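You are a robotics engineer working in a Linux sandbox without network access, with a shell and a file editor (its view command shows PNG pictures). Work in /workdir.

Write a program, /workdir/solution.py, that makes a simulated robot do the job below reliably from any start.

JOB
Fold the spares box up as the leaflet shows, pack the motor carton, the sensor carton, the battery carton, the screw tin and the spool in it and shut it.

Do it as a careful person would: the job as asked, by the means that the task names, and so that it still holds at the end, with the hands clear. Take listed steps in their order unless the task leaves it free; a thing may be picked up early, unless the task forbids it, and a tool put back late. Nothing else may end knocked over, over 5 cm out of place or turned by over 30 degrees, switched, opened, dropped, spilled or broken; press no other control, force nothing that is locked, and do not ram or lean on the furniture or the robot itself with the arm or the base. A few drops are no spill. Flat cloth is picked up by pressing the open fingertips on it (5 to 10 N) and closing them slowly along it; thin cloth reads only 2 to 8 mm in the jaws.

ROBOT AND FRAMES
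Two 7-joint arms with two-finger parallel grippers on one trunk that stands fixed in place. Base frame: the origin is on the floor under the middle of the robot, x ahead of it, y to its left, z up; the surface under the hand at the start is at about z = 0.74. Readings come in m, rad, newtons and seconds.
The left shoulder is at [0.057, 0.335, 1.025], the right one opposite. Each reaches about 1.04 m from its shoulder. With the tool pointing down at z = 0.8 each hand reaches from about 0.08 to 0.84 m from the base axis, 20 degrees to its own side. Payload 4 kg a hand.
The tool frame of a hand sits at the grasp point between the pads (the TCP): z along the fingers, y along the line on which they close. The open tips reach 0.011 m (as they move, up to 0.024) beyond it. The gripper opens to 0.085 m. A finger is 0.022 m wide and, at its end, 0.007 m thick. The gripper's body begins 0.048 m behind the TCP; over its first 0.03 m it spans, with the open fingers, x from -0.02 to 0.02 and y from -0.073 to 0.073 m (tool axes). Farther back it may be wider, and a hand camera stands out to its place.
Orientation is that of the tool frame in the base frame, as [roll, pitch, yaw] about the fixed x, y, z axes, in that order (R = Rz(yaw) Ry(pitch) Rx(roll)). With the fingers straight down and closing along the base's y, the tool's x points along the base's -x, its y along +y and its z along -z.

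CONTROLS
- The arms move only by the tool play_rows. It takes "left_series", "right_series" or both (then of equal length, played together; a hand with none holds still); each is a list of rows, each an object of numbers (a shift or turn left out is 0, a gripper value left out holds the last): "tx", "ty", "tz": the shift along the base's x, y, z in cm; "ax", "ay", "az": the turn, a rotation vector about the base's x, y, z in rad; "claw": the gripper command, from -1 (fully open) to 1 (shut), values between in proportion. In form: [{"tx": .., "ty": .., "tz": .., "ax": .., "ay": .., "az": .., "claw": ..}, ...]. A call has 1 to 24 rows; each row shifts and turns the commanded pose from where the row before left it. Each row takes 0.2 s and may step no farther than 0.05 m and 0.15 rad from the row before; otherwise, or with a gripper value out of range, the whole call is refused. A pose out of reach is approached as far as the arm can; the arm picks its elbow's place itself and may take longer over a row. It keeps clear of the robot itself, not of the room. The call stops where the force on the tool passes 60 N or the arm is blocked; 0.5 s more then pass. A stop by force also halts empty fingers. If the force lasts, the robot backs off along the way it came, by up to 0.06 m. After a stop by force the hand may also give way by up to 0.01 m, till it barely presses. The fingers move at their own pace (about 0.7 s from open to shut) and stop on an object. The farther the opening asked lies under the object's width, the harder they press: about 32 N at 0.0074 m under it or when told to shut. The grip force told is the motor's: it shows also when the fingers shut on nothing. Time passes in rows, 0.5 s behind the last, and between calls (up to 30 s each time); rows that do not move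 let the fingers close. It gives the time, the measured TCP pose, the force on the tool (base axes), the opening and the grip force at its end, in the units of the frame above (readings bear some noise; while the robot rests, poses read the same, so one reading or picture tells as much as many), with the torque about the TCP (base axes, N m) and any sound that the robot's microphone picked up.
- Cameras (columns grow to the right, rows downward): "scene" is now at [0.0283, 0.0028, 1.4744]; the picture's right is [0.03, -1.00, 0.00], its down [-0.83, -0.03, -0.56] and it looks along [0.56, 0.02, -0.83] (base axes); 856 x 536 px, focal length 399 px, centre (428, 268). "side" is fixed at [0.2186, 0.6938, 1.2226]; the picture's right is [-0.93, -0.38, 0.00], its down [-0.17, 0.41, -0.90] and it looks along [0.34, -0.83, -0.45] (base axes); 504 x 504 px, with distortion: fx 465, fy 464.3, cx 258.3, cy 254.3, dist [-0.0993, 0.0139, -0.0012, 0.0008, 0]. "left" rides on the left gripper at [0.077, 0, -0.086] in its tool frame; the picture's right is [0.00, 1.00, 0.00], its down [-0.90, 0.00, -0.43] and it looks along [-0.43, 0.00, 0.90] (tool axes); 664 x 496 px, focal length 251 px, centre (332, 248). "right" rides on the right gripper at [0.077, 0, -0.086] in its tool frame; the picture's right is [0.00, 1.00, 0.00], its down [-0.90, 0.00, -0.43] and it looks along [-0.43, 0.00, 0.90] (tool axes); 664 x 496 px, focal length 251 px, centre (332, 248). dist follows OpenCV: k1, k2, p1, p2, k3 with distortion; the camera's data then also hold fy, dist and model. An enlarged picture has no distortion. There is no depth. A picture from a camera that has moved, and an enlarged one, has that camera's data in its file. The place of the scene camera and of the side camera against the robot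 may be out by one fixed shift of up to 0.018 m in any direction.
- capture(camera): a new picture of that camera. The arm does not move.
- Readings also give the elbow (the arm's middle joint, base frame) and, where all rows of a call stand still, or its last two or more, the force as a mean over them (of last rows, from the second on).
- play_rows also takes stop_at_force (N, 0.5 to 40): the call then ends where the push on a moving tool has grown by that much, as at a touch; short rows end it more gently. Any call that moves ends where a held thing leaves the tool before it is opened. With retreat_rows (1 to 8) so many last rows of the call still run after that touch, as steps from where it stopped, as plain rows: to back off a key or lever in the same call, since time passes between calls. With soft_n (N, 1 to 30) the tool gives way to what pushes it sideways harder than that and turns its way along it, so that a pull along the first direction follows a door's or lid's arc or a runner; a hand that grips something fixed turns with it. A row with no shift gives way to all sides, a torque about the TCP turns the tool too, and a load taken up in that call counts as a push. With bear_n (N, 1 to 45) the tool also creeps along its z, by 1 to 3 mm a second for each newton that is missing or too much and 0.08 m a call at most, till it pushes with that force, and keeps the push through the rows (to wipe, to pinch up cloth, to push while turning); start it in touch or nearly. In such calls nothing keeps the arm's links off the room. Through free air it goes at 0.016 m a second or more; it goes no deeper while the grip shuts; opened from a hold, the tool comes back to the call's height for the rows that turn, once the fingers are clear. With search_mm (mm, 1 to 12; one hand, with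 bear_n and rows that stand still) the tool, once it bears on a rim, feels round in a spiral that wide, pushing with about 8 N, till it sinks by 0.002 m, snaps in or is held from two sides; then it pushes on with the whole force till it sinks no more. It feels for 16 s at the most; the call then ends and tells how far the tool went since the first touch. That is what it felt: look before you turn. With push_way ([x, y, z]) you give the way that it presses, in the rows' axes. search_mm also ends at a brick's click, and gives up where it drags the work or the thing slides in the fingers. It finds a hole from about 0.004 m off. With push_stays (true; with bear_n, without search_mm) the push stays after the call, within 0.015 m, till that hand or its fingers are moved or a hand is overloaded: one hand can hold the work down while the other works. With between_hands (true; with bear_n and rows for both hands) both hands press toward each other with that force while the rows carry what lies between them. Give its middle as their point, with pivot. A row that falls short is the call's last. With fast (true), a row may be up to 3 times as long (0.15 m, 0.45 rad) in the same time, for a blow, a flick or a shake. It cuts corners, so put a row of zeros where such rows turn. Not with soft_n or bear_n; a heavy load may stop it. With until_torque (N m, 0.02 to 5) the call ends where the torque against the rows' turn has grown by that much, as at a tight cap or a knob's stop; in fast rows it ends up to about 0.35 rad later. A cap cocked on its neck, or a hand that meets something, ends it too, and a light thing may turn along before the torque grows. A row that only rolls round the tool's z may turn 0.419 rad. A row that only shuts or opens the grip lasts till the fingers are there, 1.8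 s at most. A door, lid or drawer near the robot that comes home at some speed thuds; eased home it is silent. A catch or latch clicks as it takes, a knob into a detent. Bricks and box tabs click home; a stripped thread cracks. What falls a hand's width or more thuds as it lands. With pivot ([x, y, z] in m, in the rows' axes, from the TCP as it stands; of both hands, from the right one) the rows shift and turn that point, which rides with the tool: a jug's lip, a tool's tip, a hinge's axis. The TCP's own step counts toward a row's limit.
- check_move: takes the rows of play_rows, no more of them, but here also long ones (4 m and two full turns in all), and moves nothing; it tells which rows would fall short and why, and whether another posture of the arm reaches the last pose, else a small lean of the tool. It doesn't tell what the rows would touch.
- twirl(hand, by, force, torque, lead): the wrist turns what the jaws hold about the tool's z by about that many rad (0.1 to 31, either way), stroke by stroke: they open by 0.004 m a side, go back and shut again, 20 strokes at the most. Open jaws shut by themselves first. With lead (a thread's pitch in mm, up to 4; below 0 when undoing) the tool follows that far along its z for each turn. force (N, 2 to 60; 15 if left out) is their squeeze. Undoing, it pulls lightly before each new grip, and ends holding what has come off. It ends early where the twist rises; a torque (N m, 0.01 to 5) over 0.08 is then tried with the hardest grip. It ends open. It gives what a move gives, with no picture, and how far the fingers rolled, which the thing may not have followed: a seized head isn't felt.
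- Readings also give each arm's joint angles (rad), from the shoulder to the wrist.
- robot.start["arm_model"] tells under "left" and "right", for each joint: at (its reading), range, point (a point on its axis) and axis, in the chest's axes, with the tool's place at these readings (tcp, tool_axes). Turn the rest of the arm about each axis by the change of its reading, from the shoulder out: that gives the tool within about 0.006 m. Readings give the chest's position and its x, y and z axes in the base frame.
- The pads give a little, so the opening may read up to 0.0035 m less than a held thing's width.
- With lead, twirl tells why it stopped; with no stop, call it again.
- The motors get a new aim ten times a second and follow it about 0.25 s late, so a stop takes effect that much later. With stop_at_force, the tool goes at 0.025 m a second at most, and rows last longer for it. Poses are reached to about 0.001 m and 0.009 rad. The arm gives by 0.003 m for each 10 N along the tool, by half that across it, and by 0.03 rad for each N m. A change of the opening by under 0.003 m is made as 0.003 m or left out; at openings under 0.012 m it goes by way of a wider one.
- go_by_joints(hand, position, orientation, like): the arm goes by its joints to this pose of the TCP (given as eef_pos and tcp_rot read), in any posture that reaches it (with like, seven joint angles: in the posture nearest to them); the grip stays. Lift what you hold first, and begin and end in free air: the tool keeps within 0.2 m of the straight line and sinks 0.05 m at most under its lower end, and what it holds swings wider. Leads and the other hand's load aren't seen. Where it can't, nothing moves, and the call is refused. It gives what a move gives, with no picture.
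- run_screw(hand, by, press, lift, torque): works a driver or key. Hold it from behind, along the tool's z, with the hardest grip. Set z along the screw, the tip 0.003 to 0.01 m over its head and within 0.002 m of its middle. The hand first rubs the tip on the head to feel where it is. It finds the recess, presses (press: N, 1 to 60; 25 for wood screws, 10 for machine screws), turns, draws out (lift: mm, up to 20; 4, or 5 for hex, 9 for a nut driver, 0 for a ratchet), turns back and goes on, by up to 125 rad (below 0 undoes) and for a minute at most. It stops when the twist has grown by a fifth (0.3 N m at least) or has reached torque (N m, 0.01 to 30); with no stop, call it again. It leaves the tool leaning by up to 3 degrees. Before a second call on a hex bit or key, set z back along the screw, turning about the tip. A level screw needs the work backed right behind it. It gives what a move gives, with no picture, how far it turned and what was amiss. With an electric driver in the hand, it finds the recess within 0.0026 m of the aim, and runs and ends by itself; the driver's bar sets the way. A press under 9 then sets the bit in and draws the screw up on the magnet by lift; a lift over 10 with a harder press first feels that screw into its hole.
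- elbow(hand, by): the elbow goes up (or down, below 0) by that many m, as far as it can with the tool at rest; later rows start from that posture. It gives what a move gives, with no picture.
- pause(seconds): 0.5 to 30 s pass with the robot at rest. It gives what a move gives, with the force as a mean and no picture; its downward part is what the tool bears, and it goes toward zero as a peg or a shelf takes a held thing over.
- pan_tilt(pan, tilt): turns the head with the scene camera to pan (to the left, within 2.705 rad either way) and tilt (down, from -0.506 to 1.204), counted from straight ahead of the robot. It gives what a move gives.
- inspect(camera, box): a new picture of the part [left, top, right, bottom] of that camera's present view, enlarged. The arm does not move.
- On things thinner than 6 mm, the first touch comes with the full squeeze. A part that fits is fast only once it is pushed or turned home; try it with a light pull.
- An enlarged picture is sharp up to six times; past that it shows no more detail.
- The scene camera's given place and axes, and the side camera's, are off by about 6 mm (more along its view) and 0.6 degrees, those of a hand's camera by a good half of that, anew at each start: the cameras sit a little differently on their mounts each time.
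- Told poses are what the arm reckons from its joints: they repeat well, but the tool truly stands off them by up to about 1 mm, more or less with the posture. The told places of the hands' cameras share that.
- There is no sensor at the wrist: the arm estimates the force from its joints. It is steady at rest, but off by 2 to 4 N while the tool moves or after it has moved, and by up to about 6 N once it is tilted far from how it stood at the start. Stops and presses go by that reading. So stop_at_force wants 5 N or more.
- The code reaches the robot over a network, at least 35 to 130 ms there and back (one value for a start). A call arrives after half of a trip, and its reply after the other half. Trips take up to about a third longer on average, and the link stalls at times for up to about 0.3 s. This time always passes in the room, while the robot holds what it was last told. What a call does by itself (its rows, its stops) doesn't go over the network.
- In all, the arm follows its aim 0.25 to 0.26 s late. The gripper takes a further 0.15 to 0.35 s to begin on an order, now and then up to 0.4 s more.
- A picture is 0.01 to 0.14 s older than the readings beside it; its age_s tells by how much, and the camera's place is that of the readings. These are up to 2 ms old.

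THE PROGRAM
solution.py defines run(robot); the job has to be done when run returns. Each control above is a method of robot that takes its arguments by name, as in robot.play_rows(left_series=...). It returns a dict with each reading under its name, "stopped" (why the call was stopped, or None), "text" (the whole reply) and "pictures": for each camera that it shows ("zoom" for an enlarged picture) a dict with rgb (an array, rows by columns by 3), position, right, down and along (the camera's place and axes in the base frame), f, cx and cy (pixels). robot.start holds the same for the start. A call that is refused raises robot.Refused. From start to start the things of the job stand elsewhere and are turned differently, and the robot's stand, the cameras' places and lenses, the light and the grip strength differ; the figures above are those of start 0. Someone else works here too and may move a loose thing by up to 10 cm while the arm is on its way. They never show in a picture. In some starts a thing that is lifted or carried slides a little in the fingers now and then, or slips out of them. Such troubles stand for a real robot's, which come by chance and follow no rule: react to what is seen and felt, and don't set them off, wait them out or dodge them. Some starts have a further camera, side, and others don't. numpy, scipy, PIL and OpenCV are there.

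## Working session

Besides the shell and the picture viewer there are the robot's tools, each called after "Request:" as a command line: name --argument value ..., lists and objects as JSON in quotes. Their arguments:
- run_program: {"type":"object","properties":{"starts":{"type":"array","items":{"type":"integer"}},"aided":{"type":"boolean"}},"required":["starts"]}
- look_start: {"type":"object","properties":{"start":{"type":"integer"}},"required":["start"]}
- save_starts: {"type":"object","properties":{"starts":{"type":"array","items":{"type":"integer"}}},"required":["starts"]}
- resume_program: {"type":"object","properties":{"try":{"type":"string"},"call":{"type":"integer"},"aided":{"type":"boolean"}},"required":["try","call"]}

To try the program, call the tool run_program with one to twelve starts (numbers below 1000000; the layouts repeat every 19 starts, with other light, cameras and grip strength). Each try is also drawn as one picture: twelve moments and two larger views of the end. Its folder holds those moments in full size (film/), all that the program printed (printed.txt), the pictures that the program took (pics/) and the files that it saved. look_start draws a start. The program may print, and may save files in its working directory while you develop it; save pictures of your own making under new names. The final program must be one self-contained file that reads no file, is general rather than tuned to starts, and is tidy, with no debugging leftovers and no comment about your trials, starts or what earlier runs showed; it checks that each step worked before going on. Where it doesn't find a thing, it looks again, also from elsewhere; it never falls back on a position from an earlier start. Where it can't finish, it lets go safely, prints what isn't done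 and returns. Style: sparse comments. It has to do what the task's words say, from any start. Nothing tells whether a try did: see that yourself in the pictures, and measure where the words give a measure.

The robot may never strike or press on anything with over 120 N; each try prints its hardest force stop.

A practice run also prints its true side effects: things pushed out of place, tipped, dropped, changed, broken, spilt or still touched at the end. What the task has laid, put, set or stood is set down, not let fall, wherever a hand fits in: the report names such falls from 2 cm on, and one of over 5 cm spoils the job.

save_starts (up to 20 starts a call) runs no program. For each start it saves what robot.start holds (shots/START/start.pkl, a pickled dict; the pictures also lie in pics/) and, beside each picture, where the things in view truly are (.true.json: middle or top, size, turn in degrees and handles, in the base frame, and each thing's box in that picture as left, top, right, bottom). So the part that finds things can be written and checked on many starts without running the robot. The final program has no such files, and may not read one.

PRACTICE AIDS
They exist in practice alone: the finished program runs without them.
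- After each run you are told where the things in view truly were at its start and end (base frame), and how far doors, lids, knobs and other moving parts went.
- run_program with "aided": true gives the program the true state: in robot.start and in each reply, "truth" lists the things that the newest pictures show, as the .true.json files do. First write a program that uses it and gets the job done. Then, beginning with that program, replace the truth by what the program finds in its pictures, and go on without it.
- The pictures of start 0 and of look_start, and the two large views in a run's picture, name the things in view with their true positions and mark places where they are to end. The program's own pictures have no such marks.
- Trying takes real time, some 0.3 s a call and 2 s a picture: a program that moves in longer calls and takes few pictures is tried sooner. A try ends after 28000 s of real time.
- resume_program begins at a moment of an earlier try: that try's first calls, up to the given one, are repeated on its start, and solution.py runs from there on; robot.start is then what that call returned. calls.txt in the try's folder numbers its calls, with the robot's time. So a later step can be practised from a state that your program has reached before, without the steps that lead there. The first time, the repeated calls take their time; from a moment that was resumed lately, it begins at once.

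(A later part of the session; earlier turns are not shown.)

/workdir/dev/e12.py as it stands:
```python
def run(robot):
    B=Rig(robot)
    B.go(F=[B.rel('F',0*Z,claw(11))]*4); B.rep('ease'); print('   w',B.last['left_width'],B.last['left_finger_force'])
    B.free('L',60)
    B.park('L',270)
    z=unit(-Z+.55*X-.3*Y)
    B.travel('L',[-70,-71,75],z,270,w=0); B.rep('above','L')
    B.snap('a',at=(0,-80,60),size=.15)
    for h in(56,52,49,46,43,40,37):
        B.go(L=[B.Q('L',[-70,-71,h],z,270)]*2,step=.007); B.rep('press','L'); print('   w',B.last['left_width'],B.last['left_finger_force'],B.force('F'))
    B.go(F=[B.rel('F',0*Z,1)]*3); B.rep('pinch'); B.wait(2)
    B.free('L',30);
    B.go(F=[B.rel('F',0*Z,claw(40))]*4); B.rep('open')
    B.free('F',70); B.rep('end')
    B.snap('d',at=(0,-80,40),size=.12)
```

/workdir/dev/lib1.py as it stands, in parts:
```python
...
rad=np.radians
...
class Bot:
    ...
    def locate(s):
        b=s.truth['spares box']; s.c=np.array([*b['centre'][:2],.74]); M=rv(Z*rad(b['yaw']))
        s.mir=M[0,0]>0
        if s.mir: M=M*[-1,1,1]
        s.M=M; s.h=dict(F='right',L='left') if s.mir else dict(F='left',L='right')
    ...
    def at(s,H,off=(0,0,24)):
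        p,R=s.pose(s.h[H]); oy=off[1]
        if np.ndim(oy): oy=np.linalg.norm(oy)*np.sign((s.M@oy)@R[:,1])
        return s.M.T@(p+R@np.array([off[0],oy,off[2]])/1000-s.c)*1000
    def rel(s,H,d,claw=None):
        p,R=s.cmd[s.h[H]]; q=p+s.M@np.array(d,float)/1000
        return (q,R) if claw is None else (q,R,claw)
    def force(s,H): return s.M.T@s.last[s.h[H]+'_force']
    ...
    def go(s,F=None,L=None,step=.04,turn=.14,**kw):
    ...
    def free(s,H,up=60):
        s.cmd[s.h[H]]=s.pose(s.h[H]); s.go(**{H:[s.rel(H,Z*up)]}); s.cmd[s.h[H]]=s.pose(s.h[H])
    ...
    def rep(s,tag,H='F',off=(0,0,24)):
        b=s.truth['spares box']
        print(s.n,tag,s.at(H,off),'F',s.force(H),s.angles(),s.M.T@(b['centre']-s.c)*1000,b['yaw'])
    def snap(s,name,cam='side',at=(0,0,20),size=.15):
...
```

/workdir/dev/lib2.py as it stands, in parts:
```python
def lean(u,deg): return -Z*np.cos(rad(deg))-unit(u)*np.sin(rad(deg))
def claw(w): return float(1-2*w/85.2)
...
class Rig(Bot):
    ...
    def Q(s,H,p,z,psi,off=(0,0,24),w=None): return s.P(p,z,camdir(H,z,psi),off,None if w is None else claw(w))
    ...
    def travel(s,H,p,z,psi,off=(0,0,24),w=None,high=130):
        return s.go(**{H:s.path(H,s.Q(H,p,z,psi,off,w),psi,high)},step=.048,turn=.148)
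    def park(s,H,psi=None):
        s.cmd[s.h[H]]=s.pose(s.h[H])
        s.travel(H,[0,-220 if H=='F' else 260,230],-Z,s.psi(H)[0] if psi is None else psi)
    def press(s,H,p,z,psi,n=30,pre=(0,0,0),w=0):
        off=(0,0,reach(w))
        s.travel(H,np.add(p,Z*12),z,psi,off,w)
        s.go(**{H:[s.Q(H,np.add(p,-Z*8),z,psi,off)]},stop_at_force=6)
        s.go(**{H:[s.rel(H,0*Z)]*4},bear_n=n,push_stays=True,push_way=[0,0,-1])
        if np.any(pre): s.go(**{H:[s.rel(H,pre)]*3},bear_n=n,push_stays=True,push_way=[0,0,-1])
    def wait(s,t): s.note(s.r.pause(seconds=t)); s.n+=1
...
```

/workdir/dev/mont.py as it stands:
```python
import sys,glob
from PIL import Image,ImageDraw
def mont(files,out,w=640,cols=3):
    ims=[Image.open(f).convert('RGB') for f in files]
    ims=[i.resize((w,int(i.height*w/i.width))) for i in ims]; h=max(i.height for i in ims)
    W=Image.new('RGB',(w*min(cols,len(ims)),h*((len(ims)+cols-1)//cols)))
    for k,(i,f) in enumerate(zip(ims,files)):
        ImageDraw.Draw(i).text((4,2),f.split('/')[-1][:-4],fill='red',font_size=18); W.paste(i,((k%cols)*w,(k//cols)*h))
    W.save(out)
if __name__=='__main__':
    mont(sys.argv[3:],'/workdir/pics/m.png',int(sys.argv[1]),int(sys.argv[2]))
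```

Request:
resume_program --try "runs/019_start3" --call 113 --aided true

```text
start 3: the program ran to its end; ended at 283 s after 20 calls; force stops 0; side effects: kit box front is still touched; kit box inner is still touched; picture: runs/020_start3/film.png
truly, at the start (base frame, m): spares box middle [0.549, 0.092, 0.741], turned -168.0 degrees; motor carton middle [0.756, 0.037, 0.75], turned 105.0 degrees; spares box inside top [0.55, 0.091, 0.743], turned -168.0 degrees; sensor carton middle [0.778, 0.203, 0.749], turned 153.0 degrees; battery carton middle [0.803, 0.264, 0.748], turned -177.0 degrees; screw tin middle [0.769, -0.209, 0.748], turned 179.0 degrees; spool middle [0.803, -0.042, 0.749], turned 91.0 degrees; alcohol bottle middle [0.553, -0.308, 0.786], turned -90.0 degrees; spares box right lid wing middle [0.488, -0.125, 0.741], turned to 0.0 degrees (shut 90.0, open 0.0); flux bottle middle [0.492, -0.308, 0.772], turned -90.0 degrees; lens fluid bottle middle [0.435, -0.308, 0.781], turned -90.0 degrees; spares box lid flap middle [0.61, -0.189, 0.741], turned to 0.0 degrees (shut 90.0, open 0.0); glue remover bottle middle [0.615, -0.308, 0.777], turned -90.0 degrees; spares box lid middle [0.591, -0.1, 0.741], turned to 0.0 degrees (shut 90.0, open 0.0); contact cleaner bottle middle [0.675, -0.308, 0.79], turned -90.0 degrees; spares box right back ear middle [0.458, -0.03, 0.741], turned to 0.0 degrees (shut 90.0, open 0.0)
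truly, at the end (base frame, m): spares box middle [0.529, 0.124, 0.803], turned -174.0 degrees; motor carton middle [0.756, 0.037, 0.75], turned 105.0 degrees; spares box inside top [0.529, 0.122, 0.804], turned -174.0 degrees; sensor carton middle [0.778, 0.203, 0.749], turned 153.0 degrees; battery carton middle [0.803, 0.264, 0.748], turned -177.0 degrees; screw tin middle [0.769, -0.209, 0.748], turned 179.0 degrees; spool middle [0.803, -0.042, 0.749], turned 91.0 degrees; spares box inner wall middle [0.523, 0.177, 0.85], turned to 91.6 degrees (shut 90.0, open 0.0); spares box wall top middle [0.521, 0.197, 0.863], turned to 38.4 degrees (shut 90.0, open 0.0); spares box front wall middle [0.521, 0.199, 0.836], turned to 83.7 degrees (shut 90.0, open 0.0); spares box right front ear middle [0.458, 0.187, 0.836], turned to 88.9 degrees (shut 90.0, open 0.0); spares box left front ear middle [0.584, 0.2, 0.837], turned to 88.9 degrees (shut 90.0, open 0.0); spares box right side middle [0.437, 0.111, 0.826], turned to 87.3 degrees (shut 90.0, open 0.0); spares box left side middle [0.621, 0.131, 0.827], turned to 87.3 degrees (shut 90.0, open 0.0); spares box left back ear middle [0.602, 0.054, 0.819], turned to 86.6 degrees (shut 90.0, open 0.0); spares box right back ear middle [0.471, 0.041, 0.818], turned to 89.2 degrees (shut 90.0, open 0.0)
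truly, parts that move: spares box right lid wing turns from 90 (shut) to 0 (open) degrees: 0 at the start, 0 to 0 on the way, 0 at the end; spares box lid flap turns from 90 (shut) to 0 (open) degrees: 0 at the start, 0 to 0 on the way, 0 at the end; spares box lid turns from 90 (shut) to 0 (open) degrees: 0 at the start, -0.1 to 0 on the way, -0.1 at the end; spares box right back ear turns from 90 (shut) to 0 (open) degrees: 0 at the start, 0 to 89.4 on the way, 89.2 at the end; spares box inner wall turns from 90 (shut) to 0 (open) degrees: -0 at the start, -0 to 122.3 on the way, 91.6 at the end; spares box wall top turns from 90 (shut) to 0 (open) degrees: 0 at the start, 0 to 59.4 on the way, 38.4 at the end; spares box right front ear turns from 90 (shut) to 0 (open) degrees: 87.4 at the start, 87.4 to 90 on the way, 88.9 at the end; spares box left front ear turns from 90 (shut) to 0 (open) degrees: 87.6 at the start, 87.5 to 90 on the way, 88.9 at the end
row 1: joint 4, 6 at its end (1 is at the shoulder); short by 0.005 m and 0.0 rad)']
8 press [-41.6  55.8 151.9] F [ 2.1  1.2 -0.3] iw=120 wt=58 fw=90 rfe=90 lfe=90 rbe=89 lbe=87 rs=88 ls=88 [0. 0. 2.] -174.0
   w 0.0105 4.3 [1.  1.4 2. ]
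  !! 9 ['right hand out of reach, approached as far as the arm can: row 1 (row 1: joint 4 at its end (1 is at the shoulder); short by 0.005 m and 0.0 rad)']
9 press [-41.6  54.6 151.1] F [ 0.9  1.7 -0.6] iw=120 wt=58 fw=90 rfe=90 lfe=90 rbe=89 lbe=87 rs=88 ls=88 [0. 0. 2.] -174.0
   w 0.0105 3.7 [0.8 1.5 1.6]
  !! 10 ['right hand out of reach, approached as far as the arm can: row 1 (row 1: joint 4 at its end (1 is at the shoulder); short by 0.005 m and 0.0 rad)']
10 press [-41.7  53.3 149.9] F [ 0.7  1.4 -1.7] iw=120 wt=58 fw=90 rfe=90 lfe=90 rbe=89 lbe=87 rs=88 ls=88 [0. 0. 2.] -174.0
   w 0.0105 4.6 [0.9 1.4 1.9]
  !! 11 ['right hand out of reach, approached as far as the arm can: row 1 (row 1: joint 4 at its end (1 is at the shoulder); short by 0.005 m and 0.0 rad)']
11 press [-41.   52.5 148.7] F [ 1.5  0.3 -0.9] iw=120 wt=58 fw=90 rfe=90 lfe=90 rbe=89 lbe=87 rs=88 ls=88 [0. 0. 2.] -174.0
   w 0.0105 4.3 [0.7 1.6 1.1]
  !! 12 ['right hand out of reach, approached as far as the arm can: row 1 (row 1: joint 4 at its end (1 is at the shoulder); short by 0.005 m and 0.0 rad)']
12 press [-41.1  51.1 147.3] F [0.1 1.5 0.5] iw=120 wt=58 fw=90 rfe=90 lfe=90 rbe=89 lbe=87 rs=88 ls=88 [0. 0. 2.] -174.0
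   w 0.0105 4.5 [0.8 1.5 1.6]
  !! 13 ['right hand out of reach, approached as far as the arm can: row 1 (row 1: joint 4 at its end (1 is at the shoulder); short by 0.005 m and 0.0 rad)']
13 press [-41.3  50.  146.4] F [ 0.5  1.9 -0.5] iw=120 wt=58 fw=90 rfe=90 lfe=90 rbe=89 lbe=87 rs=88 ls=88 [0. 0. 2.] -174.0
   w 0.0105 3.7 [1.  1.5 1.8]
  !! 14 ['right hand out of reach, approached as far as the arm can: row 1 (row 1: joint 4 at its end (1 is at the shoulder); short by 0.005 m and 0.0 rad)']
14 press [-41.5  48.8 145.5] F [1.3 1.5 0.1] iw=120 wt=58 fw=90 rfe=90 lfe=90 rbe=89 lbe=87 rs=88 ls=88 [0. 0. 2.] -174.0
   w 0.0105 4.6 [0.9 1.4 1.8]
15 pinch [  2.7 -73.1  14.2] F [ 0.   1.2 -1.2] iw=120 wt=59 fw=90 rfe=90 lfe=90 rbe=89 lbe=87 rs=88 ls=88 [ 1.  -0.1  3. ] -174.0
18 open [  2.3 -72.7  14.1] F [2.3 0.9 0.4] iw=94 wt=41 fw=85 rfe=89 lfe=89 rbe=89 lbe=87 rs=88 ls=88 [  0.8 -11.1   1. ] -174.0
19 end [  2.4 -72.9  84.6] F [ 0.3  1.1 -1.8] iw=92 wt=38 fw=84 rfe=89 lfe=89 rbe=89 lbe=87 rs=87 ls=87 [  0.3 -16.1  63. ] -174.0
```

```bash
cd /workdir && sed -i 's/z=unit(-Z+.55\*X-.3\*Y)/z=lean(Y,42)/' dev/e12.py && cat dev/lib1.py dev/lib2.py dev/e12.py > solution.py
```

```text
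(no output)
```

Request:
resume_program --try "runs/019_start3" --call 113 --aided true

```text
start 3: the program ran to its end; ended at 282 s after 20 calls; force stops 0; side effects: kit box front is still touched; kit box inner is still touched; picture: runs/021_start3/film.png
truly, at the start (base frame, m): spares box middle [0.549, 0.092, 0.741], turned -168.0 degrees; motor carton middle [0.756, 0.037, 0.75], turned 105.0 degrees; spares box inside top [0.55, 0.091, 0.743], turned -168.0 degrees; sensor carton middle [0.778, 0.203, 0.749], turned 153.0 degrees; battery carton middle [0.803, 0.264, 0.748], turned -177.0 degrees; screw tin middle [0.769, -0.209, 0.748], turned 179.0 degrees; spool middle [0.803, -0.042, 0.749], turned 91.0 degrees; alcohol bottle middle [0.553, -0.308, 0.786], turned -90.0 degrees; spares box right lid wing middle [0.488, -0.125, 0.741], turned to 0.0 degrees (shut 90.0, open 0.0); flux bottle middle [0.492, -0.308, 0.772], turned -90.0 degrees; lens fluid bottle middle [0.435, -0.308, 0.781], turned -90.0 degrees; spares box lid flap middle [0.61, -0.189, 0.741], turned to 0.0 degrees (shut 90.0, open 0.0); glue remover bottle middle [0.615, -0.308, 0.777], turned -90.0 degrees; spares box lid middle [0.591, -0.1, 0.741], turned to 0.0 degrees (shut 90.0, open 0.0); contact cleaner bottle middle [0.675, -0.308, 0.79], turned -90.0 degrees; spares box right back ear middle [0.458, -0.03, 0.741], turned to 0.0 degrees (shut 90.0, open 0.0)
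truly, at the end (base frame, m): spares box middle [0.517, 0.119, 0.808], turned -170.0 degrees; motor carton middle [0.756, 0.037, 0.75], turned 105.0 degrees; spares box inside top [0.518, 0.118, 0.809], turned -170.0 degrees; sensor carton middle [0.778, 0.203, 0.749], turned 153.0 degrees; battery carton middle [0.803, 0.264, 0.748], turned -177.0 degrees; screw tin middle [0.769, -0.209, 0.748], turned 179.0 degrees; spool middle [0.803, -0.042, 0.749], turned 91.0 degrees; spares box inner wall middle [0.527, 0.179, 0.843], turned to 98.8 degrees (shut 90.0, open 0.0); spares box wall top middle [0.531, 0.198, 0.856], turned to 37.7 degrees (shut 90.0, open 0.0); spares box front wall middle [0.518, 0.198, 0.832], turned to 85.3 degrees (shut 90.0, open 0.0); spares box left front ear middle [0.573, 0.202, 0.802], turned to 89.2 degrees (shut 90.0, open 0.0); spares box left side middle [0.609, 0.134, 0.783], turned to 87.8 degrees (shut 90.0, open 0.0); spares box right front ear middle [0.464, 0.183, 0.864], turned to 89.2 degrees (shut 90.0, open 0.0); spares box right side middle [0.45, 0.106, 0.874], turned to 87.8 degrees (shut 90.0, open 0.0); spares box left back ear middle [0.597, 0.056, 0.794], turned to 86.6 degrees (shut 90.0, open 0.0); spares box right back ear middle [0.484, 0.037, 0.858], turned to 89.1 degrees (shut 90.0, open 0.0)
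truly, parts that move: spares box right lid wing turns from 90 (shut) to 0 (open) degrees: 0 at the start, 0 to 0 on the way, 0 at the end; spares box lid flap turns from 90 (shut) to 0 (open) degrees: 0 at the start, 0 to 0 on the way, 0 at the end; spares box lid turns from 90 (shut) to 0 (open) degrees: 0 at the start, 0 to 0 on the way, 0 at the end; spares box right back ear turns from 90 (shut) to 0 (open) degrees: 0 at the start, 0 to 89.3 on the way, 89.1 at the end; spares box inner wall turns from 90 (shut) to 0 (open) degrees: 122.3 at the start, 93.6 to 122.3 on the way, 98.8 at the end; spares box wall top turns from 90 (shut) to 0 (open) degrees: 56.7 at the start, 37.7 to 61 on the way, 37.7 at the end; spares box front wall turns from 90 (shut) to 0 (open) degrees: 90.6 at the start, 85.2 to 90.6 on the way, 85.3 at the end; spares box back wall turns from 90 (shut) to 0 (open) degrees: 0 at the start, -1 to 1.6 on the way, 1.6 at the end
1 ease [  1.6 -71.7  14.6] F [0.4 1.9 2.4] iw=120 wt=54 fw=90 rfe=90 rbe=89 lbe=87 rs=88 ls=88 [0. 0. 1.] -174.0
   w 0.0124 3.4
5 above [-69.3 -70.4  73.8] F [-1.4  2.  -1.5] iw=120 wt=58 fw=90 rfe=90 rbe=89 lbe=87 rs=88 ls=88 [0. 0. 2.] -174.0
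8 press [-69.1 -70.5  54.5] F [ 0.3  0.9 -0.5] iw=120 wt=58 fw=90 rfe=90 rbe=89 lbe=87 rs=88 ls=88 [0. 0. 2.] -174.0
   w 0.0105 4.2 [1.3 1.9 1.5]
9 press [-69.9 -70.2  52.8] F [1.8 2.9 2.9] iw=120 wt=58 fw=90 rfe=90 rbe=89 lbe=87 rs=88 ls=88 [0. 0. 2.] -174.0
   w 0.0105 4.0 [1.  1.6 1.4]
10 press [-70.6 -70.   52.1] F [2.7 3.8 5.7] iw=120 wt=58 fw=90 rfe=90 rbe=89 lbe=87 rs=88 ls=88 [0. 0. 2.] -174.0
   w 0.0105 4.4 [0.5 1.3 1.3]
11 press [-70.8 -69.9  51.7] F [3.  4.6 9. ] iw=120 wt=58 fw=90 rfe=90 rbe=89 lbe=87 rs=88 ls=88 [0. 0. 2.] -174.0
   w 0.0105 3.5 [0.1 0.7 1.1]
12 press [-71.4 -69.6  50.9] F [ 3.6  4.6 10.9] iw=119 wt=59 fw=90 bw=-1 rfe=90 rbe=89 lbe=87 rs=88 ls=88 [-1.   0.1  3. ] -174.0
   w 0.01 3.4 [-0.4 -0.1  0.9]
13 press [-71.7 -69.9  50.5] F [ 4.1  5.6 14. ] iw=119 wt=59 fw=90 bw=-1 rfe=90 rbe=89 lbe=87 rs=88 ls=88 [-1.   0.1  3. ] -174.0
   w 0.01 3.6 [-0.4 -0.4  0.9]
14 press [-72.1 -69.6  50.2] F [ 4.9  6.7 17. ] iw=118 wt=60 fw=90 bw=-1 rfe=90 rbe=89 lbe=87 rs=88 ls=88 [-1.   0.1  4. ] -174.0
   w 0.01 3.4 [-0.7 -0.6  0.7]
15 pinch [  1.4 -73.7  13.4] F [-0.5 -1.2  0.8] iw=119 wt=61 fw=90 bw=-1 rfe=90 rbe=89 lbe=87 rs=88 ls=88 [-1.   0.1  3. ] -173.0
18 open [  1.7 -72.9  13.4] F [-0.1 -0.4  0.9] iw=94 wt=42 fw=85 rfe=89 rbe=89 lbe=87 rs=88 ls=88 [ -0.3 -12.    1. ] -174.0
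19 end [  2.3 -72.9  84.1] F [ 4.3 -2.3 -1.8] iw=99 wt=38 fw=85 bw=2 rfe=89 rbe=89 lbe=87 rs=88 ls=88 [ 12.8 -12.4  68. ] -170.0
```

```bash
cd /workdir && cat > dev/e13.py <<'EOF'
def side(B,sg,top=165):
    u=X*sg; nose=(0,u*42.5,11); y=-35*Y
    B.press('L',[0,45,3],lean(Y,30),0,36,pre=u*6); B.locate()
    z=lean(u,3); Q=lambda p:B.Q('F',p,z,270,nose)
    B.travel('F',u*146+y+Z*10,z,270,nose,85)
    B.go(F=[Q(u*146+y-Z*5)],stop_at_force=6); z0=B.at('F',nose)[2]
    way=[Q(u*x+y+Z*(z0-1)) for x in(138,130,124)]
    for a in (5,12,20,28,36,44,52): way.append(Q(u*(89.5+35*np.cos(rad(a)))+y+Z*(z0+1+41*np.sin(rad(a)))))
    B.go(F=way); B.rep('lifted','F',nose); B.wait(2)
    B.go(F=[Q(u*150+y+Z*38)]); B.rep('free','F',nose); B.locate()
    z=lean(u,20)
    def pol(a,r=34,off=1.5):
        a=rad(a); return Q(u*(91.5+r*np.cos(a)+off*np.sin(a))+y+Z*(1.5+r*np.sin(a)-off*np.cos(a)))
    B.go(F=[Q(u*150+y+Z*6),Q(u*135+y+Z*6)]+[pol(a) for a in np.linspace(20,top,13)],step=.012); B.wait(10); B.rep('held','F',nose)
    B.go(F=[pol(a) for a in np.linspace(140,60,6)],step=.012); B.rep('side','F',nose)
    B.free('F',70); B.free('L',20)
def run(robot):
    B=Rig(robot); B.park('F',270)
    side(B,1,170)
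EOF
cat dev/lib1.py dev/lib2.py dev/e13.py > solution.py
python3 - <<'EOF'
import json
for s in range(19):
    T=json.load(open(f'shots/{s}/pics/000_scene.true.json'))['things']
    b=[t for t in T if t['name']=='spares box'][0]; print(s,b['centre'],b['yaw'])
EOF
```

```text
0 [0.458, 0.016, 0.741] 162.0
1 [0.382, -0.108, 0.741] -1.0
2 [0.499, -0.05, 0.741] 156.0
3 [0.549, 0.092, 0.741] -168.0
4 [0.456, 0.058, 0.741] 157.0
5 [0.385, 0.132, 0.741] -171.0
6 [0.462, 0.166, 0.741] 155.0
7 [0.45, 0.058, 0.741] -6.0
8 [0.449, -0.02, 0.741] -175.0
9 [0.44, -0.064, 0.741] -163.0
10 [0.506, 0.062, 0.741] 152.0
11 [0.446, -0.009, 0.741] 172.0
12 [0.431, -0.111, 0.741] -169.0
13 [0.404, -0.073, 0.741] -157.0
14 [0.399, 0.109, 0.741] 9.0
15 [0.414, 0.097, 0.741] 158.0
16 [0.372, -0.038, 0.741] -168.0
17 [0.434, 0.066, 0.741] 12.0
18 [0.45, 0.047, 0.741] 162.0
```

```bash
cd /workdir && sed -i 's/side(B,1,170)/side(B,-1,170)/' dev/e13.py && cat dev/lib1.py dev/lib2.py dev/e13.py > solution.py
```

```text
(no output)
```

Request:
run_program --starts '[8,11,7]' --aided true

```text
start 8: the program ran to its end; ended at 45 s after 16 calls; force stops 0; side effects: none; picture: runs/022_start8/film.png
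truly, at the start (base frame, m): spares box middle [0.449, -0.02, 0.741], turned -175.0 degrees; motor carton middle [0.63, 0.137, 0.75], turned 104.0 degrees; spares box inside top [0.449, -0.021, 0.743], turned -175.0 degrees; sensor carton middle [0.701, 0.12, 0.749], turned 98.0 degrees; battery carton middle [0.721, 0.0, 0.748], turned -137.0 degrees; screw tin middle [0.724, -0.151, 0.748], turned 96.0 degrees; spool middle [0.65, -0.246, 0.749], turned -31.0 degrees; spares box lid middle [0.465, -0.215, 0.741], turned to 0.0 degrees (shut 90.0, open 0.0); spares box left lid wing middle [0.57, -0.21, 0.741], turned to 0.0 degrees (shut 90.0, open 0.0); spares box back wall middle [0.457, -0.12, 0.741], turned to -0.0 degrees (shut 90.0, open 0.0); spares box left back ear middle [0.572, -0.11, 0.741], turned to 0.0 degrees (shut 90.0, open 0.0); spares box lid flap middle [0.473, -0.306, 0.741], turned to 0.0 degrees (shut 90.0, open 0.0); spares box right lid wing middle [0.36, -0.227, 0.741], turned to 0.0 degrees (shut 90.0, open 0.0); contact cleaner bottle middle [0.575, -0.408, 0.79], turned -90.0 degrees; spares box inner wall middle [0.437, 0.135, 0.741], turned to 0.0 degrees (shut 90.0, open 0.0); glue remover bottle middle [0.515, -0.408, 0.777], turned -90.0 degrees
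truly, at the end (base frame, m): spares box middle [0.452, -0.017, 0.742], turned -174.0 degrees; motor carton middle [0.63, 0.137, 0.75], turned 104.0 degrees; spares box inside top [0.452, -0.019, 0.743], turned -174.0 degrees; sensor carton middle [0.701, 0.12, 0.749], turned 98.0 degrees; battery carton middle [0.721, 0.0, 0.748], turned -137.0 degrees; screw tin middle [0.724, -0.151, 0.748], turned 96.0 degrees; spool middle [0.65, -0.246, 0.749], turned -31.0 degrees; spares box back wall middle [0.463, -0.117, 0.742], turned to 0.0 degrees (shut 90.0, open 0.0); spares box left side middle [0.544, -0.007, 0.766], turned to 87.7 degrees (shut 90.0, open 0.0); spares box left back ear middle [0.562, -0.105, 0.765], turned to -15.7 degrees (shut 90.0, open 0.0); spares box left front ear middle [0.541, 0.094, 0.765], turned to -15.7 degrees (shut 90.0, open 0.0); spares box right back ear middle [0.348, -0.129, 0.742], turned to 0.1 degrees (shut 90.0, open 0.0); spares box right side middle [0.337, -0.03, 0.742], turned to 0.0 degrees (shut 90.0, open 0.0); spares box lid middle [0.473, -0.212, 0.742], turned to -0.0 degrees (shut 90.0, open 0.0); spares box front wall middle [0.441, 0.083, 0.742], turned to 0.0 degrees (shut 90.0, open 0.0); spares box wall top middle [0.438, 0.11, 0.742], turned to -0.0 degrees (shut 90.0, open 0.0)
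truly, parts that move: spares box lid turns from 90 (shut) to 0 (open) degrees: 0 at the start, -0.1 to 0 on the way, -0 at the end; spares box left lid wing turns from 90 (shut) to 0 (open) degrees: 0 at the start, 0 to 0 on the way, 0 at the end; spares box back wall turns from 90 (shut) to 0 (open) degrees: -0 at the start, -0 to 0.1 on the way, 0 at the end; spares box left back ear turns from 90 (shut) to 0 (open) degrees: 0 at the start, -34.9 to 0.1 on the way, -15.7 at the end; spares box lid flap turns from 90 (shut) to 0 (open) degrees: 0 at the start, 0 to 0 on the way, 0 at the end; spares box right lid wing turns from 90 (shut) to 0 (open) degrees: 0 at the start, 0 to 0 on the way, 0 at the end; spares box inner wall turns from 90 (shut) to 0 (open) degrees: 0 at the start, 0 to 0 on the way, -0 at the end; spares box wall top turns from 90 (shut) to 0 (open) degrees: -0 at the start, -0 to -0 on the way, -0 at the end
9 lifted [-119.2  -38.9   38. ] F [-9.  -4.   4.1] ls=50 [ 0.8 -2.1  1. ] -174.0
11 free [-149.1  -35.2   36.4] F [-0.9 -1.5 -0.4] ls=24 [ 0.8 -2.1  1. ] -174.0
13 held [-66.6 -36.3  17.5] F [-10.3  -3.5  11. ] lbe=-35 ls=148 lfe=-35 [-1.   0.1  1. ] -174.0
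14 side [-108.8  -35.2   29.2] F [-0.   0.5 -0.3] lbe=-16 ls=88 lfe=-16 [-1.   0.1  1. ] -174.0

start 11: the program ran to its end; ended at 44 s after 16 calls; force stops 0; side effects: none; picture: runs/022_start11/film.png
truly, at the start (base frame, m): spares box middle [0.446, -0.009, 0.741], turned 172.0 degrees; motor carton middle [0.658, 0.243, 0.75], turned -3.0 degrees; spares box inside top [0.445, -0.011, 0.743], turned 172.0 degrees; sensor carton middle [0.623, 0.163, 0.749], turned -125.0 degrees; battery carton middle [0.655, 0.059, 0.748], turned -53.0 degrees; screw tin middle [0.656, -0.207, 0.748], turned -53.0 degrees; spool middle [0.638, -0.111, 0.749], turned -71.0 degrees; contact cleaner bottle middle [0.575, -0.358, 0.79], turned -90.0 degrees; glue remover bottle middle [0.515, -0.358, 0.777], turned -90.0 degrees; alcohol bottle middle [0.453, -0.358, 0.786], turned -90.0 degrees; spares box left lid wing middle [0.523, -0.221, 0.741], turned to 0.0 degrees (shut 90.0, open 0.0); flux bottle middle [0.392, -0.358, 0.772], turned -90.0 degrees; spares box lid flap middle [0.406, -0.294, 0.741], turned to 0.0 degrees (shut 90.0, open 0.0); spares box left back ear middle [0.546, -0.124, 0.741], turned to 0.0 degrees (shut 90.0, open 0.0); spares box lid middle [0.419, -0.204, 0.741], turned to 0.0 degrees (shut 90.0, open 0.0); lens fluid bottle middle [0.335, -0.358, 0.781], turned -90.0 degrees
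truly, at the end (base frame, m): spares box middle [0.447, -0.007, 0.742], turned 174.0 degrees; motor carton middle [0.658, 0.243, 0.75], turned -3.0 degrees; spares box inside top [0.447, -0.009, 0.743], turned 174.0 degrees; sensor carton middle [0.623, 0.163, 0.749], turned -125.0 degrees; battery carton middle [0.655, 0.059, 0.748], turned -53.0 degrees; screw tin middle [0.656, -0.207, 0.748], turned -53.0 degrees; spool middle [0.638, -0.111, 0.749], turned -71.0 degrees; spares box back wall middle [0.436, -0.108, 0.742], turned to -0.0 degrees (shut 90.0, open 0.0); spares box left back ear middle [0.535, -0.117, 0.765], turned to -13.0 degrees (shut 90.0, open 0.0); spares box left side middle [0.539, -0.018, 0.766], turned to 87.1 degrees (shut 90.0, open 0.0); spares box left front ear middle [0.557, 0.083, 0.765], turned to -13.0 degrees (shut 90.0, open 0.0); spares box right back ear middle [0.321, -0.094, 0.742], turned to 0.0 degrees (shut 90.0, open 0.0); spares box right side middle [0.332, 0.005, 0.742], turned to 0.0 degrees (shut 90.0, open 0.0); spares box lid middle [0.426, -0.202, 0.742], turned to -0.0 degrees (shut 90.0, open 0.0); spares box front wall middle [0.458, 0.093, 0.742], turned to 0.0 degrees (shut 90.0, open 0.0); spares box wall top middle [0.461, 0.12, 0.742], turned to -0.0 degrees (shut 90.0, open 0.0)
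truly, parts that move: spares box left lid wing turns from 90 (shut) to 0 (open) degrees: 0 at the start, 0 to 0 on the way, 0 at the end; spares box lid flap turns from 90 (shut) to 0 (open) degrees: 0 at the start, 0 to 0 on the way, 0 at the end; spares box left back ear turns from 90 (shut) to 0 (open) degrees: 0 at the start, -28 to 0 on the way, -13 at the end; spares box lid turns from 90 (shut) to 0 (open) degrees: 0 at the start, -0.1 to 0 on the way, -0 at the end; spares box inner wall turns from 90 (shut) to 0 (open) degrees: 0 at the start, 0 to 0 on the way, -0 at the end; spares box wall top turns from 90 (shut) to 0 (open) degrees: -0 at the start, -0 to -0 on the way, -0 at the end; spares box front wall turns from 90 (shut) to 0 (open) degrees: -0 at the start, -0 to -0 on the way, 0 at the end; spares box back wall turns from 90 (shut) to 0 (open) degrees: -0 at the start, -0 to 0.1 on the way, -0 at the end
9 lifted [-118.1  -39.7   37.6] F [-8.4 -3.   3.7] ls=52 [ 1.3 -1.8  1. ] 174.0
11 free [-150.4  -35.9   37.8] F [-0.1  0.2  0.9] ls=25 [ 1.3 -1.8  1. ] 174.0
13 held [-66.  -37.2  17.7] F [-6.8 -2.5 11.3] lbe=-28 ls=147 lfe=-28 [ 0.1 -1.   1. ] 174.0
14 side [-109.5  -36.3   30.3] F [-0.4 -0.6  0.2] lbe=-13 ls=87 lfe=-13 [-0.9 -1.1  1. ] 174.0

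start 7: the program ran to its end; ended at 45 s after 16 calls; force stops 0; side effects: none; picture: runs/022_start7/film.png
truly, at the start (base frame, m): spares box middle [0.45, 0.058, 0.741], turned -6.0 degrees; motor carton middle [0.677, 0.179, 0.75], turned -5.0 degrees; spares box inside top [0.45, 0.059, 0.743], turned -6.0 degrees; sensor carton middle [0.756, 0.062, 0.749], turned -44.0 degrees; battery carton middle [0.755, 0.192, 0.748], turned -159.0 degrees; screw tin middle [0.678, -0.095, 0.748], turned 50.0 degrees; spool middle [0.602, -0.22, 0.749], turned -152.0 degrees; alcohol bottle middle [0.503, -0.408, 0.786], turned -90.0 degrees; spares box back wall middle [0.46, 0.158, 0.741], turned to -0.0 degrees (shut 90.0, open 0.0); spares box inner wall middle [0.434, -0.097, 0.741], turned to 0.0 degrees (shut 90.0, open 0.0); spares box left back ear middle [0.345, 0.169, 0.741], turned to 0.0 degrees (shut 90.0, open 0.0); glue remover bottle middle [0.565, -0.408, 0.777], turned -90.0 degrees; spares box lid middle [0.469, 0.253, 0.741], turned to -0.0 degrees (shut 90.0, open 0.0); spares box wall top middle [0.437, -0.07, 0.741], turned to 0.0 degrees (shut 90.0, open 0.0); flux bottle middle [0.442, -0.408, 0.772], turned -90.0 degrees; contact cleaner bottle middle [0.625, -0.408, 0.79], turned -90.0 degrees
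truly, at the end (base frame, m): spares box middle [0.452, 0.057, 0.742], turned -7.0 degrees; motor carton middle [0.677, 0.179, 0.75], turned -5.0 degrees; spares box inside top [0.452, 0.058, 0.743], turned -7.0 degrees; sensor carton middle [0.756, 0.062, 0.749], turned -44.0 degrees; battery carton middle [0.755, 0.192, 0.748], turned -159.0 degrees; screw tin middle [0.678, -0.095, 0.748], turned 50.0 degrees; spool middle [0.602, -0.22, 0.749], turned -152.0 degrees; spares box back wall middle [0.465, 0.157, 0.742], turned to 0.0 degrees (shut 90.0, open 0.0); spares box right back ear middle [0.563, 0.143, 0.765], turned to -13.0 degrees (shut 90.0, open 0.0); spares box right side middle [0.544, 0.045, 0.766], turned to 87.1 degrees (shut 90.0, open 0.0); spares box right front ear middle [0.538, -0.057, 0.765], turned to -13.1 degrees (shut 90.0, open 0.0); spares box left back ear middle [0.35, 0.171, 0.742], turned to 0.0 degrees (shut 90.0, open 0.0); spares box left side middle [0.337, 0.072, 0.742], turned to 0.0 degrees (shut 90.0, open 0.0); spares box lid middle [0.477, 0.251, 0.742], turned to -0.0 degrees (shut 90.0, open 0.0); spares box front wall middle [0.439, -0.043, 0.742], turned to 0.0 degrees (shut 90.0, open 0.0); spares box wall top middle [0.436, -0.07, 0.742], turned to -0.0 degrees (shut 90.0, open 0.0)
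truly, parts that move: spares box back wall turns from 90 (shut) to 0 (open) degrees: -0 at the start, -0 to 0.1 on the way, 0 at the end; spares box inner wall turns from 90 (shut) to 0 (open) degrees: 0 at the start, 0 to 0 on the way, -0 at the end; spares box left back ear turns from 90 (shut) to 0 (open) degrees: 0 at the start, 0 to 0 on the way, 0 at the end; spares box lid turns from 90 (shut) to 0 (open) degrees: -0 at the start, -0.1 to -0 on the way, -0 at the end; spares box wall top turns from 90 (shut) to 0 (open) degrees: 0 at the start, 0 to 0 on the way, -0 at the end; spares box front wall turns from 90 (shut) to 0 (open) degrees: -0 at the start, -0 to -0 on the way, 0 at the end; spares box right front ear turns from 90 (shut) to 0 (open) degrees: -0 at the start, -28 to -0 on the way, -13.1 at the end; spares box left front ear turns from 90 (shut) to 0 (open) degrees: -0 at the start, -0 to -0 on the way, -0 at the end
9 lifted [-119.1  -39.5   36.7] F [-9.2 -3.9  2.3] rs=51 [ 0.9 -1.1  1. ] -7.0
11 free [-149.8  -35.8   37.1] F [ 0.8 -1.8 -2. ] rs=24 [ 0.9 -1.1  1. ] -7.0
13 held [-66.7 -36.   17.1] F [-7.2 -3.7 11.4] rfe=-28 rbe=-28 rs=147 [-1.   0.1  1. ] -7.0
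14 side [-110.   -35.6   29.2] F [ 1.  -0.1 -2.2] rfe=-13 rbe=-13 rs=87 [-1.   0.1  1. ] -7.0
```

```bash
cd /workdir
cat > dev/e14.py <<'EOF'
def fine(B): print('     ',' '.join('%s=%.1f'%(n[11:],t['now']) for n,t in B.truth.items() if 'now' in t and n in B.fresh and abs(t['now'])>5),B.last['left_width'],B.force('F'))
def run(robot):
    B=Rig(robot)
    B.go(F=[B.rel('F',0*Z,claw(10))]*4); fine(B)
    B.free('L',60)
    B.park('L',270)
    z=lean(Y,35)
    for sg in(-1,1):
        B.travel('L',[sg*115,-20,40],z,270,w=0)
        for x in(101,99,96,93):
            B.go(L=[B.Q('L',[sg*x,-20,40],z,270)]*2,step=.007); print(B.at('L'),B.force('L')); fine(B)
        B.wait(3)
        B.go(L=[B.Q('L',[sg*115,-20,40],z,270)]*2,step=.007); fine(B)
    z=lean(Y,42)
    B.travel('L',[-70,-64,75],z,270,w=0)
    for h in(52,46,40,34,28):
        B.go(L=[B.Q('L',[-70,-62,h],z,270)]*2,step=.007); print(B.at('L'),B.force('L')); fine(B)
    B.snap('a',at=(0,-80,40),size=.12)
EOF
cat dev/lib1.py dev/lib2.py dev/e14.py > solution.py
```

```text
(no output)
```

Request:
resume_program --try "runs/019_start3" --call 113 --aided true

```text
start 3: the program ran to its end; ended at 304 s after 26 calls; force stops 0; side effects: kit box is still touched; kit box front is still touched; kit box inner is still touched; picture: runs/023_start3/film.png
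truly, at the start (base frame, m): spares box middle [0.549, 0.092, 0.741], turned -168.0 degrees; motor carton middle [0.756, 0.037, 0.75], turned 105.0 degrees; spares box inside top [0.55, 0.091, 0.743], turned -168.0 degrees; sensor carton middle [0.778, 0.203, 0.749], turned 153.0 degrees; battery carton middle [0.803, 0.264, 0.748], turned -177.0 degrees; screw tin middle [0.769, -0.209, 0.748], turned 179.0 degrees; spool middle [0.803, -0.042, 0.749], turned 91.0 degrees; alcohol bottle middle [0.553, -0.308, 0.786], turned -90.0 degrees; spares box right lid wing middle [0.488, -0.125, 0.741], turned to 0.0 degrees (shut 90.0, open 0.0); flux bottle middle [0.492, -0.308, 0.772], turned -90.0 degrees; lens fluid bottle middle [0.435, -0.308, 0.781], turned -90.0 degrees; spares box lid flap middle [0.61, -0.189, 0.741], turned to 0.0 degrees (shut 90.0, open 0.0); glue remover bottle middle [0.615, -0.308, 0.777], turned -90.0 degrees; spares box lid middle [0.591, -0.1, 0.741], turned to 0.0 degrees (shut 90.0, open 0.0); contact cleaner bottle middle [0.675, -0.308, 0.79], turned -90.0 degrees; spares box right back ear middle [0.458, -0.03, 0.741], turned to 0.0 degrees (shut 90.0, open 0.0)
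truly, at the end (base frame, m): spares box middle [0.594, 0.153, 0.741], turned -166.0 degrees; motor carton middle [0.762, 0.04, 0.75], turned 116.0 degrees; spares box inside top [0.594, 0.152, 0.743], turned -166.0 degrees; sensor carton middle [0.778, 0.203, 0.749], turned 153.0 degrees; battery carton middle [0.803, 0.264, 0.748], turned -177.0 degrees; screw tin middle [0.769, -0.209, 0.748], turned 179.0 degrees; spool middle [0.803, -0.042, 0.749], turned 91.0 degrees; spares box inner wall middle [0.577, 0.221, 0.769], turned to 119.9 degrees (shut 90.0, open 0.0); spares box front wall middle [0.575, 0.227, 0.766], turned to 90.5 degrees (shut 90.0, open 0.0); spares box wall top middle [0.576, 0.224, 0.791], turned to 59.0 degrees (shut 90.0, open 0.0); spares box right front ear middle [0.515, 0.209, 0.766], turned to 90.0 degrees (shut 90.0, open 0.0); spares box left front ear middle [0.637, 0.239, 0.766], turned to 90.0 degrees (shut 90.0, open 0.0); spares box right side middle [0.504, 0.131, 0.766], turned to 88.3 degrees (shut 90.0, open 0.0); spares box left side middle [0.683, 0.175, 0.766], turned to 88.3 degrees (shut 90.0, open 0.0); spares box right back ear middle [0.548, 0.066, 0.766], turned to 89.1 degrees (shut 90.0, open 0.0); spares box left back ear middle [0.675, 0.096, 0.766], turned to 86.5 degrees (shut 90.0, open 0.0)
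truly, parts that move: spares box right lid wing turns from 90 (shut) to 0 (open) degrees: 0 at the start, 0 to 0 on the way, 0 at the end; spares box lid flap turns from 90 (shut) to 0 (open) degrees: 0 at the start, 0 to 0 on the way, 0 at the end; spares box lid turns from 90 (shut) to 0 (open) degrees: 0 at the start, 0 to 0 on the way, 0 at the end; spares box right back ear turns from 90 (shut) to 0 (open) degrees: 0 at the start, 0 to 89.3 on the way, 89.1 at the end; spares box inner wall turns from 90 (shut) to 0 (open) degrees: 122.3 at the start, 119.6 to 122.3 on the way, 119.9 at the end; spares box wall top turns from 90 (shut) to 0 (open) degrees: 56.7 at the start, 53.6 to 59 on the way, 59 at the end; spares box front wall turns from 90 (shut) to 0 (open) degrees: 90.6 at the start, 90.4 to 90.6 on the way, 90.5 at the end; spares box back wall turns from 90 (shut) to 0 (open) degrees: 0 at the start, -0.4 to 0.2 on the way, 0 at the end
4 -1.2]
[100.9 -19.   37.3] [5.5 2.6 1.8]
      inner wall=119.9 wall top=56.5 front wall=90.5 right front ear=89.9 right back ear=89.3 left back ear=86.7 right side=88.1 left side=88.4 0.0111 [-2.3 -3.5 -1.6]
[ 97.3 -19.   37.4] [7.1 3.7 0.7]
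      inner wall=120.0 wall top=56.2 front wall=90.5 right front ear=89.9 right back ear=89.3 left back ear=86.7 right side=88.2 left side=88.4 0.0116 [-2.7 -3.4 -1.7]
      inner wall=120.0 wall top=56.2 front wall=90.4 right front ear=89.9 right back ear=89.3 left back ear=86.7 right side=88.5 left side=88.4 0.0111 [ 0.1 -0.  -0.5]
  !! 19 ['stops so far: 1', 'stopped in row 7 (right hand): the arm was blocked (hand on the other arm); the commanded pose is now the measured one']
  !! 20 ['stops so far: 2', 'stopped in row 14 (right hand): the arm was blocked (hand on the other arm); the commanded pose is now the measured one']
[ -7.6 -75.   80.9] [ 1.6  0.2 -1. ]
      inner wall=120.2 wall top=57.1 front wall=90.5 right front ear=90.0 right back ear=89.1 left back ear=86.5 right side=88.4 left side=88.3 0.0108 [ 1.5 -0.5  3.2]
  !! 21 ['stops so far: 3', 'stopped in row 11 (right hand): the arm was blocked (hand on the other arm); the commanded pose is now the measured one']
[-20.2 -79.5  79.2] [2.1 1.1 0.8]
      inner wall=120.0 wall top=57.4 front wall=90.5 right front ear=90.0 right back ear=89.1 left back ear=86.5 right side=88.4 left side=88.3 0.0108 [ 1.6 -0.5 -0.4]
  !! 22 ['stops so far: 4', 'stopped in row 10 (right hand): the arm was blocked (hand on the other arm); the commanded pose is now the measured one']
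[-30.3 -80.2  76.3] [ 2.   1.2 -1.1]
      inner wall=120.2 wall top=57.5 front wall=90.5 right front ear=90.0 right back ear=89.1 left back ear=86.5 right side=88.3 left side=88.3 0.0111 [-0.4 -0.2  0.1]
  !! 23 ['stops so far: 5', 'stopped in row 10 (right hand): the arm was blocked (hand on the other arm); the commanded pose is now the measured one']
[-40.3 -78.9  73.9] [3.6 3.5 2.5]
      inner wall=120.3 wall top=58.2 front wall=90.5 right front ear=90.0 right back ear=89.1 left back ear=86.5 right side=88.3 left side=88.3 0.0124 [-0.4 -1.8  1.8]
  !! 24 ['stops so far: 6', 'stopped in row 9 (right hand): the arm was blocked (hand on the other arm); the commanded pose is now the measured one']
[-48.  -77.9  71.1] [2.6 4.3 0.7]
      inner wall=119.9 wall top=58.9 front wall=90.5 right front ear=90.0 right back ear=89.1 left back ear=86.5 right side=88.3 left side=88.3 0.0135 [-0.2 -1.2  2.5]
```

```bash
cd /workdir && head -20 runs/023_start3/printed.txt | cut -c1-260 | sed 's/right back ear=.*left back ear=[0-9.]*//'; python3 dev/mont.py 600 2 runs/021_start3/a.png runs/023_start3/a.png
```

```text
      inner wall=121.3 wall top=53.6 front wall=90.5 right front ear=89.9  right side=87.7 left side=87.7 0.0119 [-0.2  2.4  0.3]
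[-103.4  -16.6   38.9] [-4.6  1.5 -2.7]
      inner wall=120.4 wall top=55.9 front wall=90.5 right front ear=89.9  right side=87.8 left side=87.8 0.0116 [3.3 1.  0.9]
[-102.3  -16.3   38.9] [-5.1  2.3 -2.8]
      inner wall=120.3 wall top=56.2 front wall=90.5 right front ear=89.9  right side=87.8 left side=87.9 0.0116 [3.7 0.8 1. ]
[-100.   -15.4   38.9] [-5.7  3.3 -1.8]
      inner wall=120.2 wall top=56.6 front wall=90.5 right front ear=90.0  right side=87.8 left side=88.0 0.0116 [4.6 0.  0.9]
[-97.3 -14.8  39.5] [-6.4  5.  -2.1]
      inner wall=120.1 wall top=57.1 front wall=90.5 right front ear=90.0  right side=87.8 left side=88.1 0.0119 [ 4.7 -0.8  0.4]
      inner wall=119.6 wall top=56.9 front wall=90.4 right front ear=89.9  right side=87.8 left side=88.5 0.0111 [ 1.4  0.7 -1.6]
[104.8 -19.2  37.6] [5.3 2.2 1.3]
      inner wall=119.8 wall top=56.5 front wall=90.4 right front ear=89.9  right side=87.9 left side=88.4 0.0111 [-2.3 -3.4 -1.1]
[103.  -19.   37.3] [5.7 2.3 2.2]
      inner wall=119.9 wall top=56.5 front wall=90.5 right front ear=89.9  right side=88.0 left side=88.4 0.0111 [-2.4 -3.4 -1.2]
[100.9 -19.   37.3] [5.5 2.6 1.8]
      inner wall=119.9 wall top=56.5 front wall=90.5 right front ear=89.9  right side=88.1 left side=88.4 0.0111 [-2.3 -3.5 -1.6]
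[ 97.3 -19.   37.4] [7.1 3.7 0.7]
      inner wall=120.0 wall top=56.2 front wall=90.5 right front ear=89.9  right side=88.2 left side=88.4 0.0116 [-2.7 -3.4 -1.7]
      inner wall=120.0 wall top=56.2 front wall=90.4 right front ear=89.9  right side=88.5 left side=88.4 0.0111 [ 0.1 -0.  -0.5]
  !! 19 ['stops so far: 1', 'stopped in row 7 (right hand): the arm was blocked (hand on the other arm); the commanded pose is now the measured one']
```

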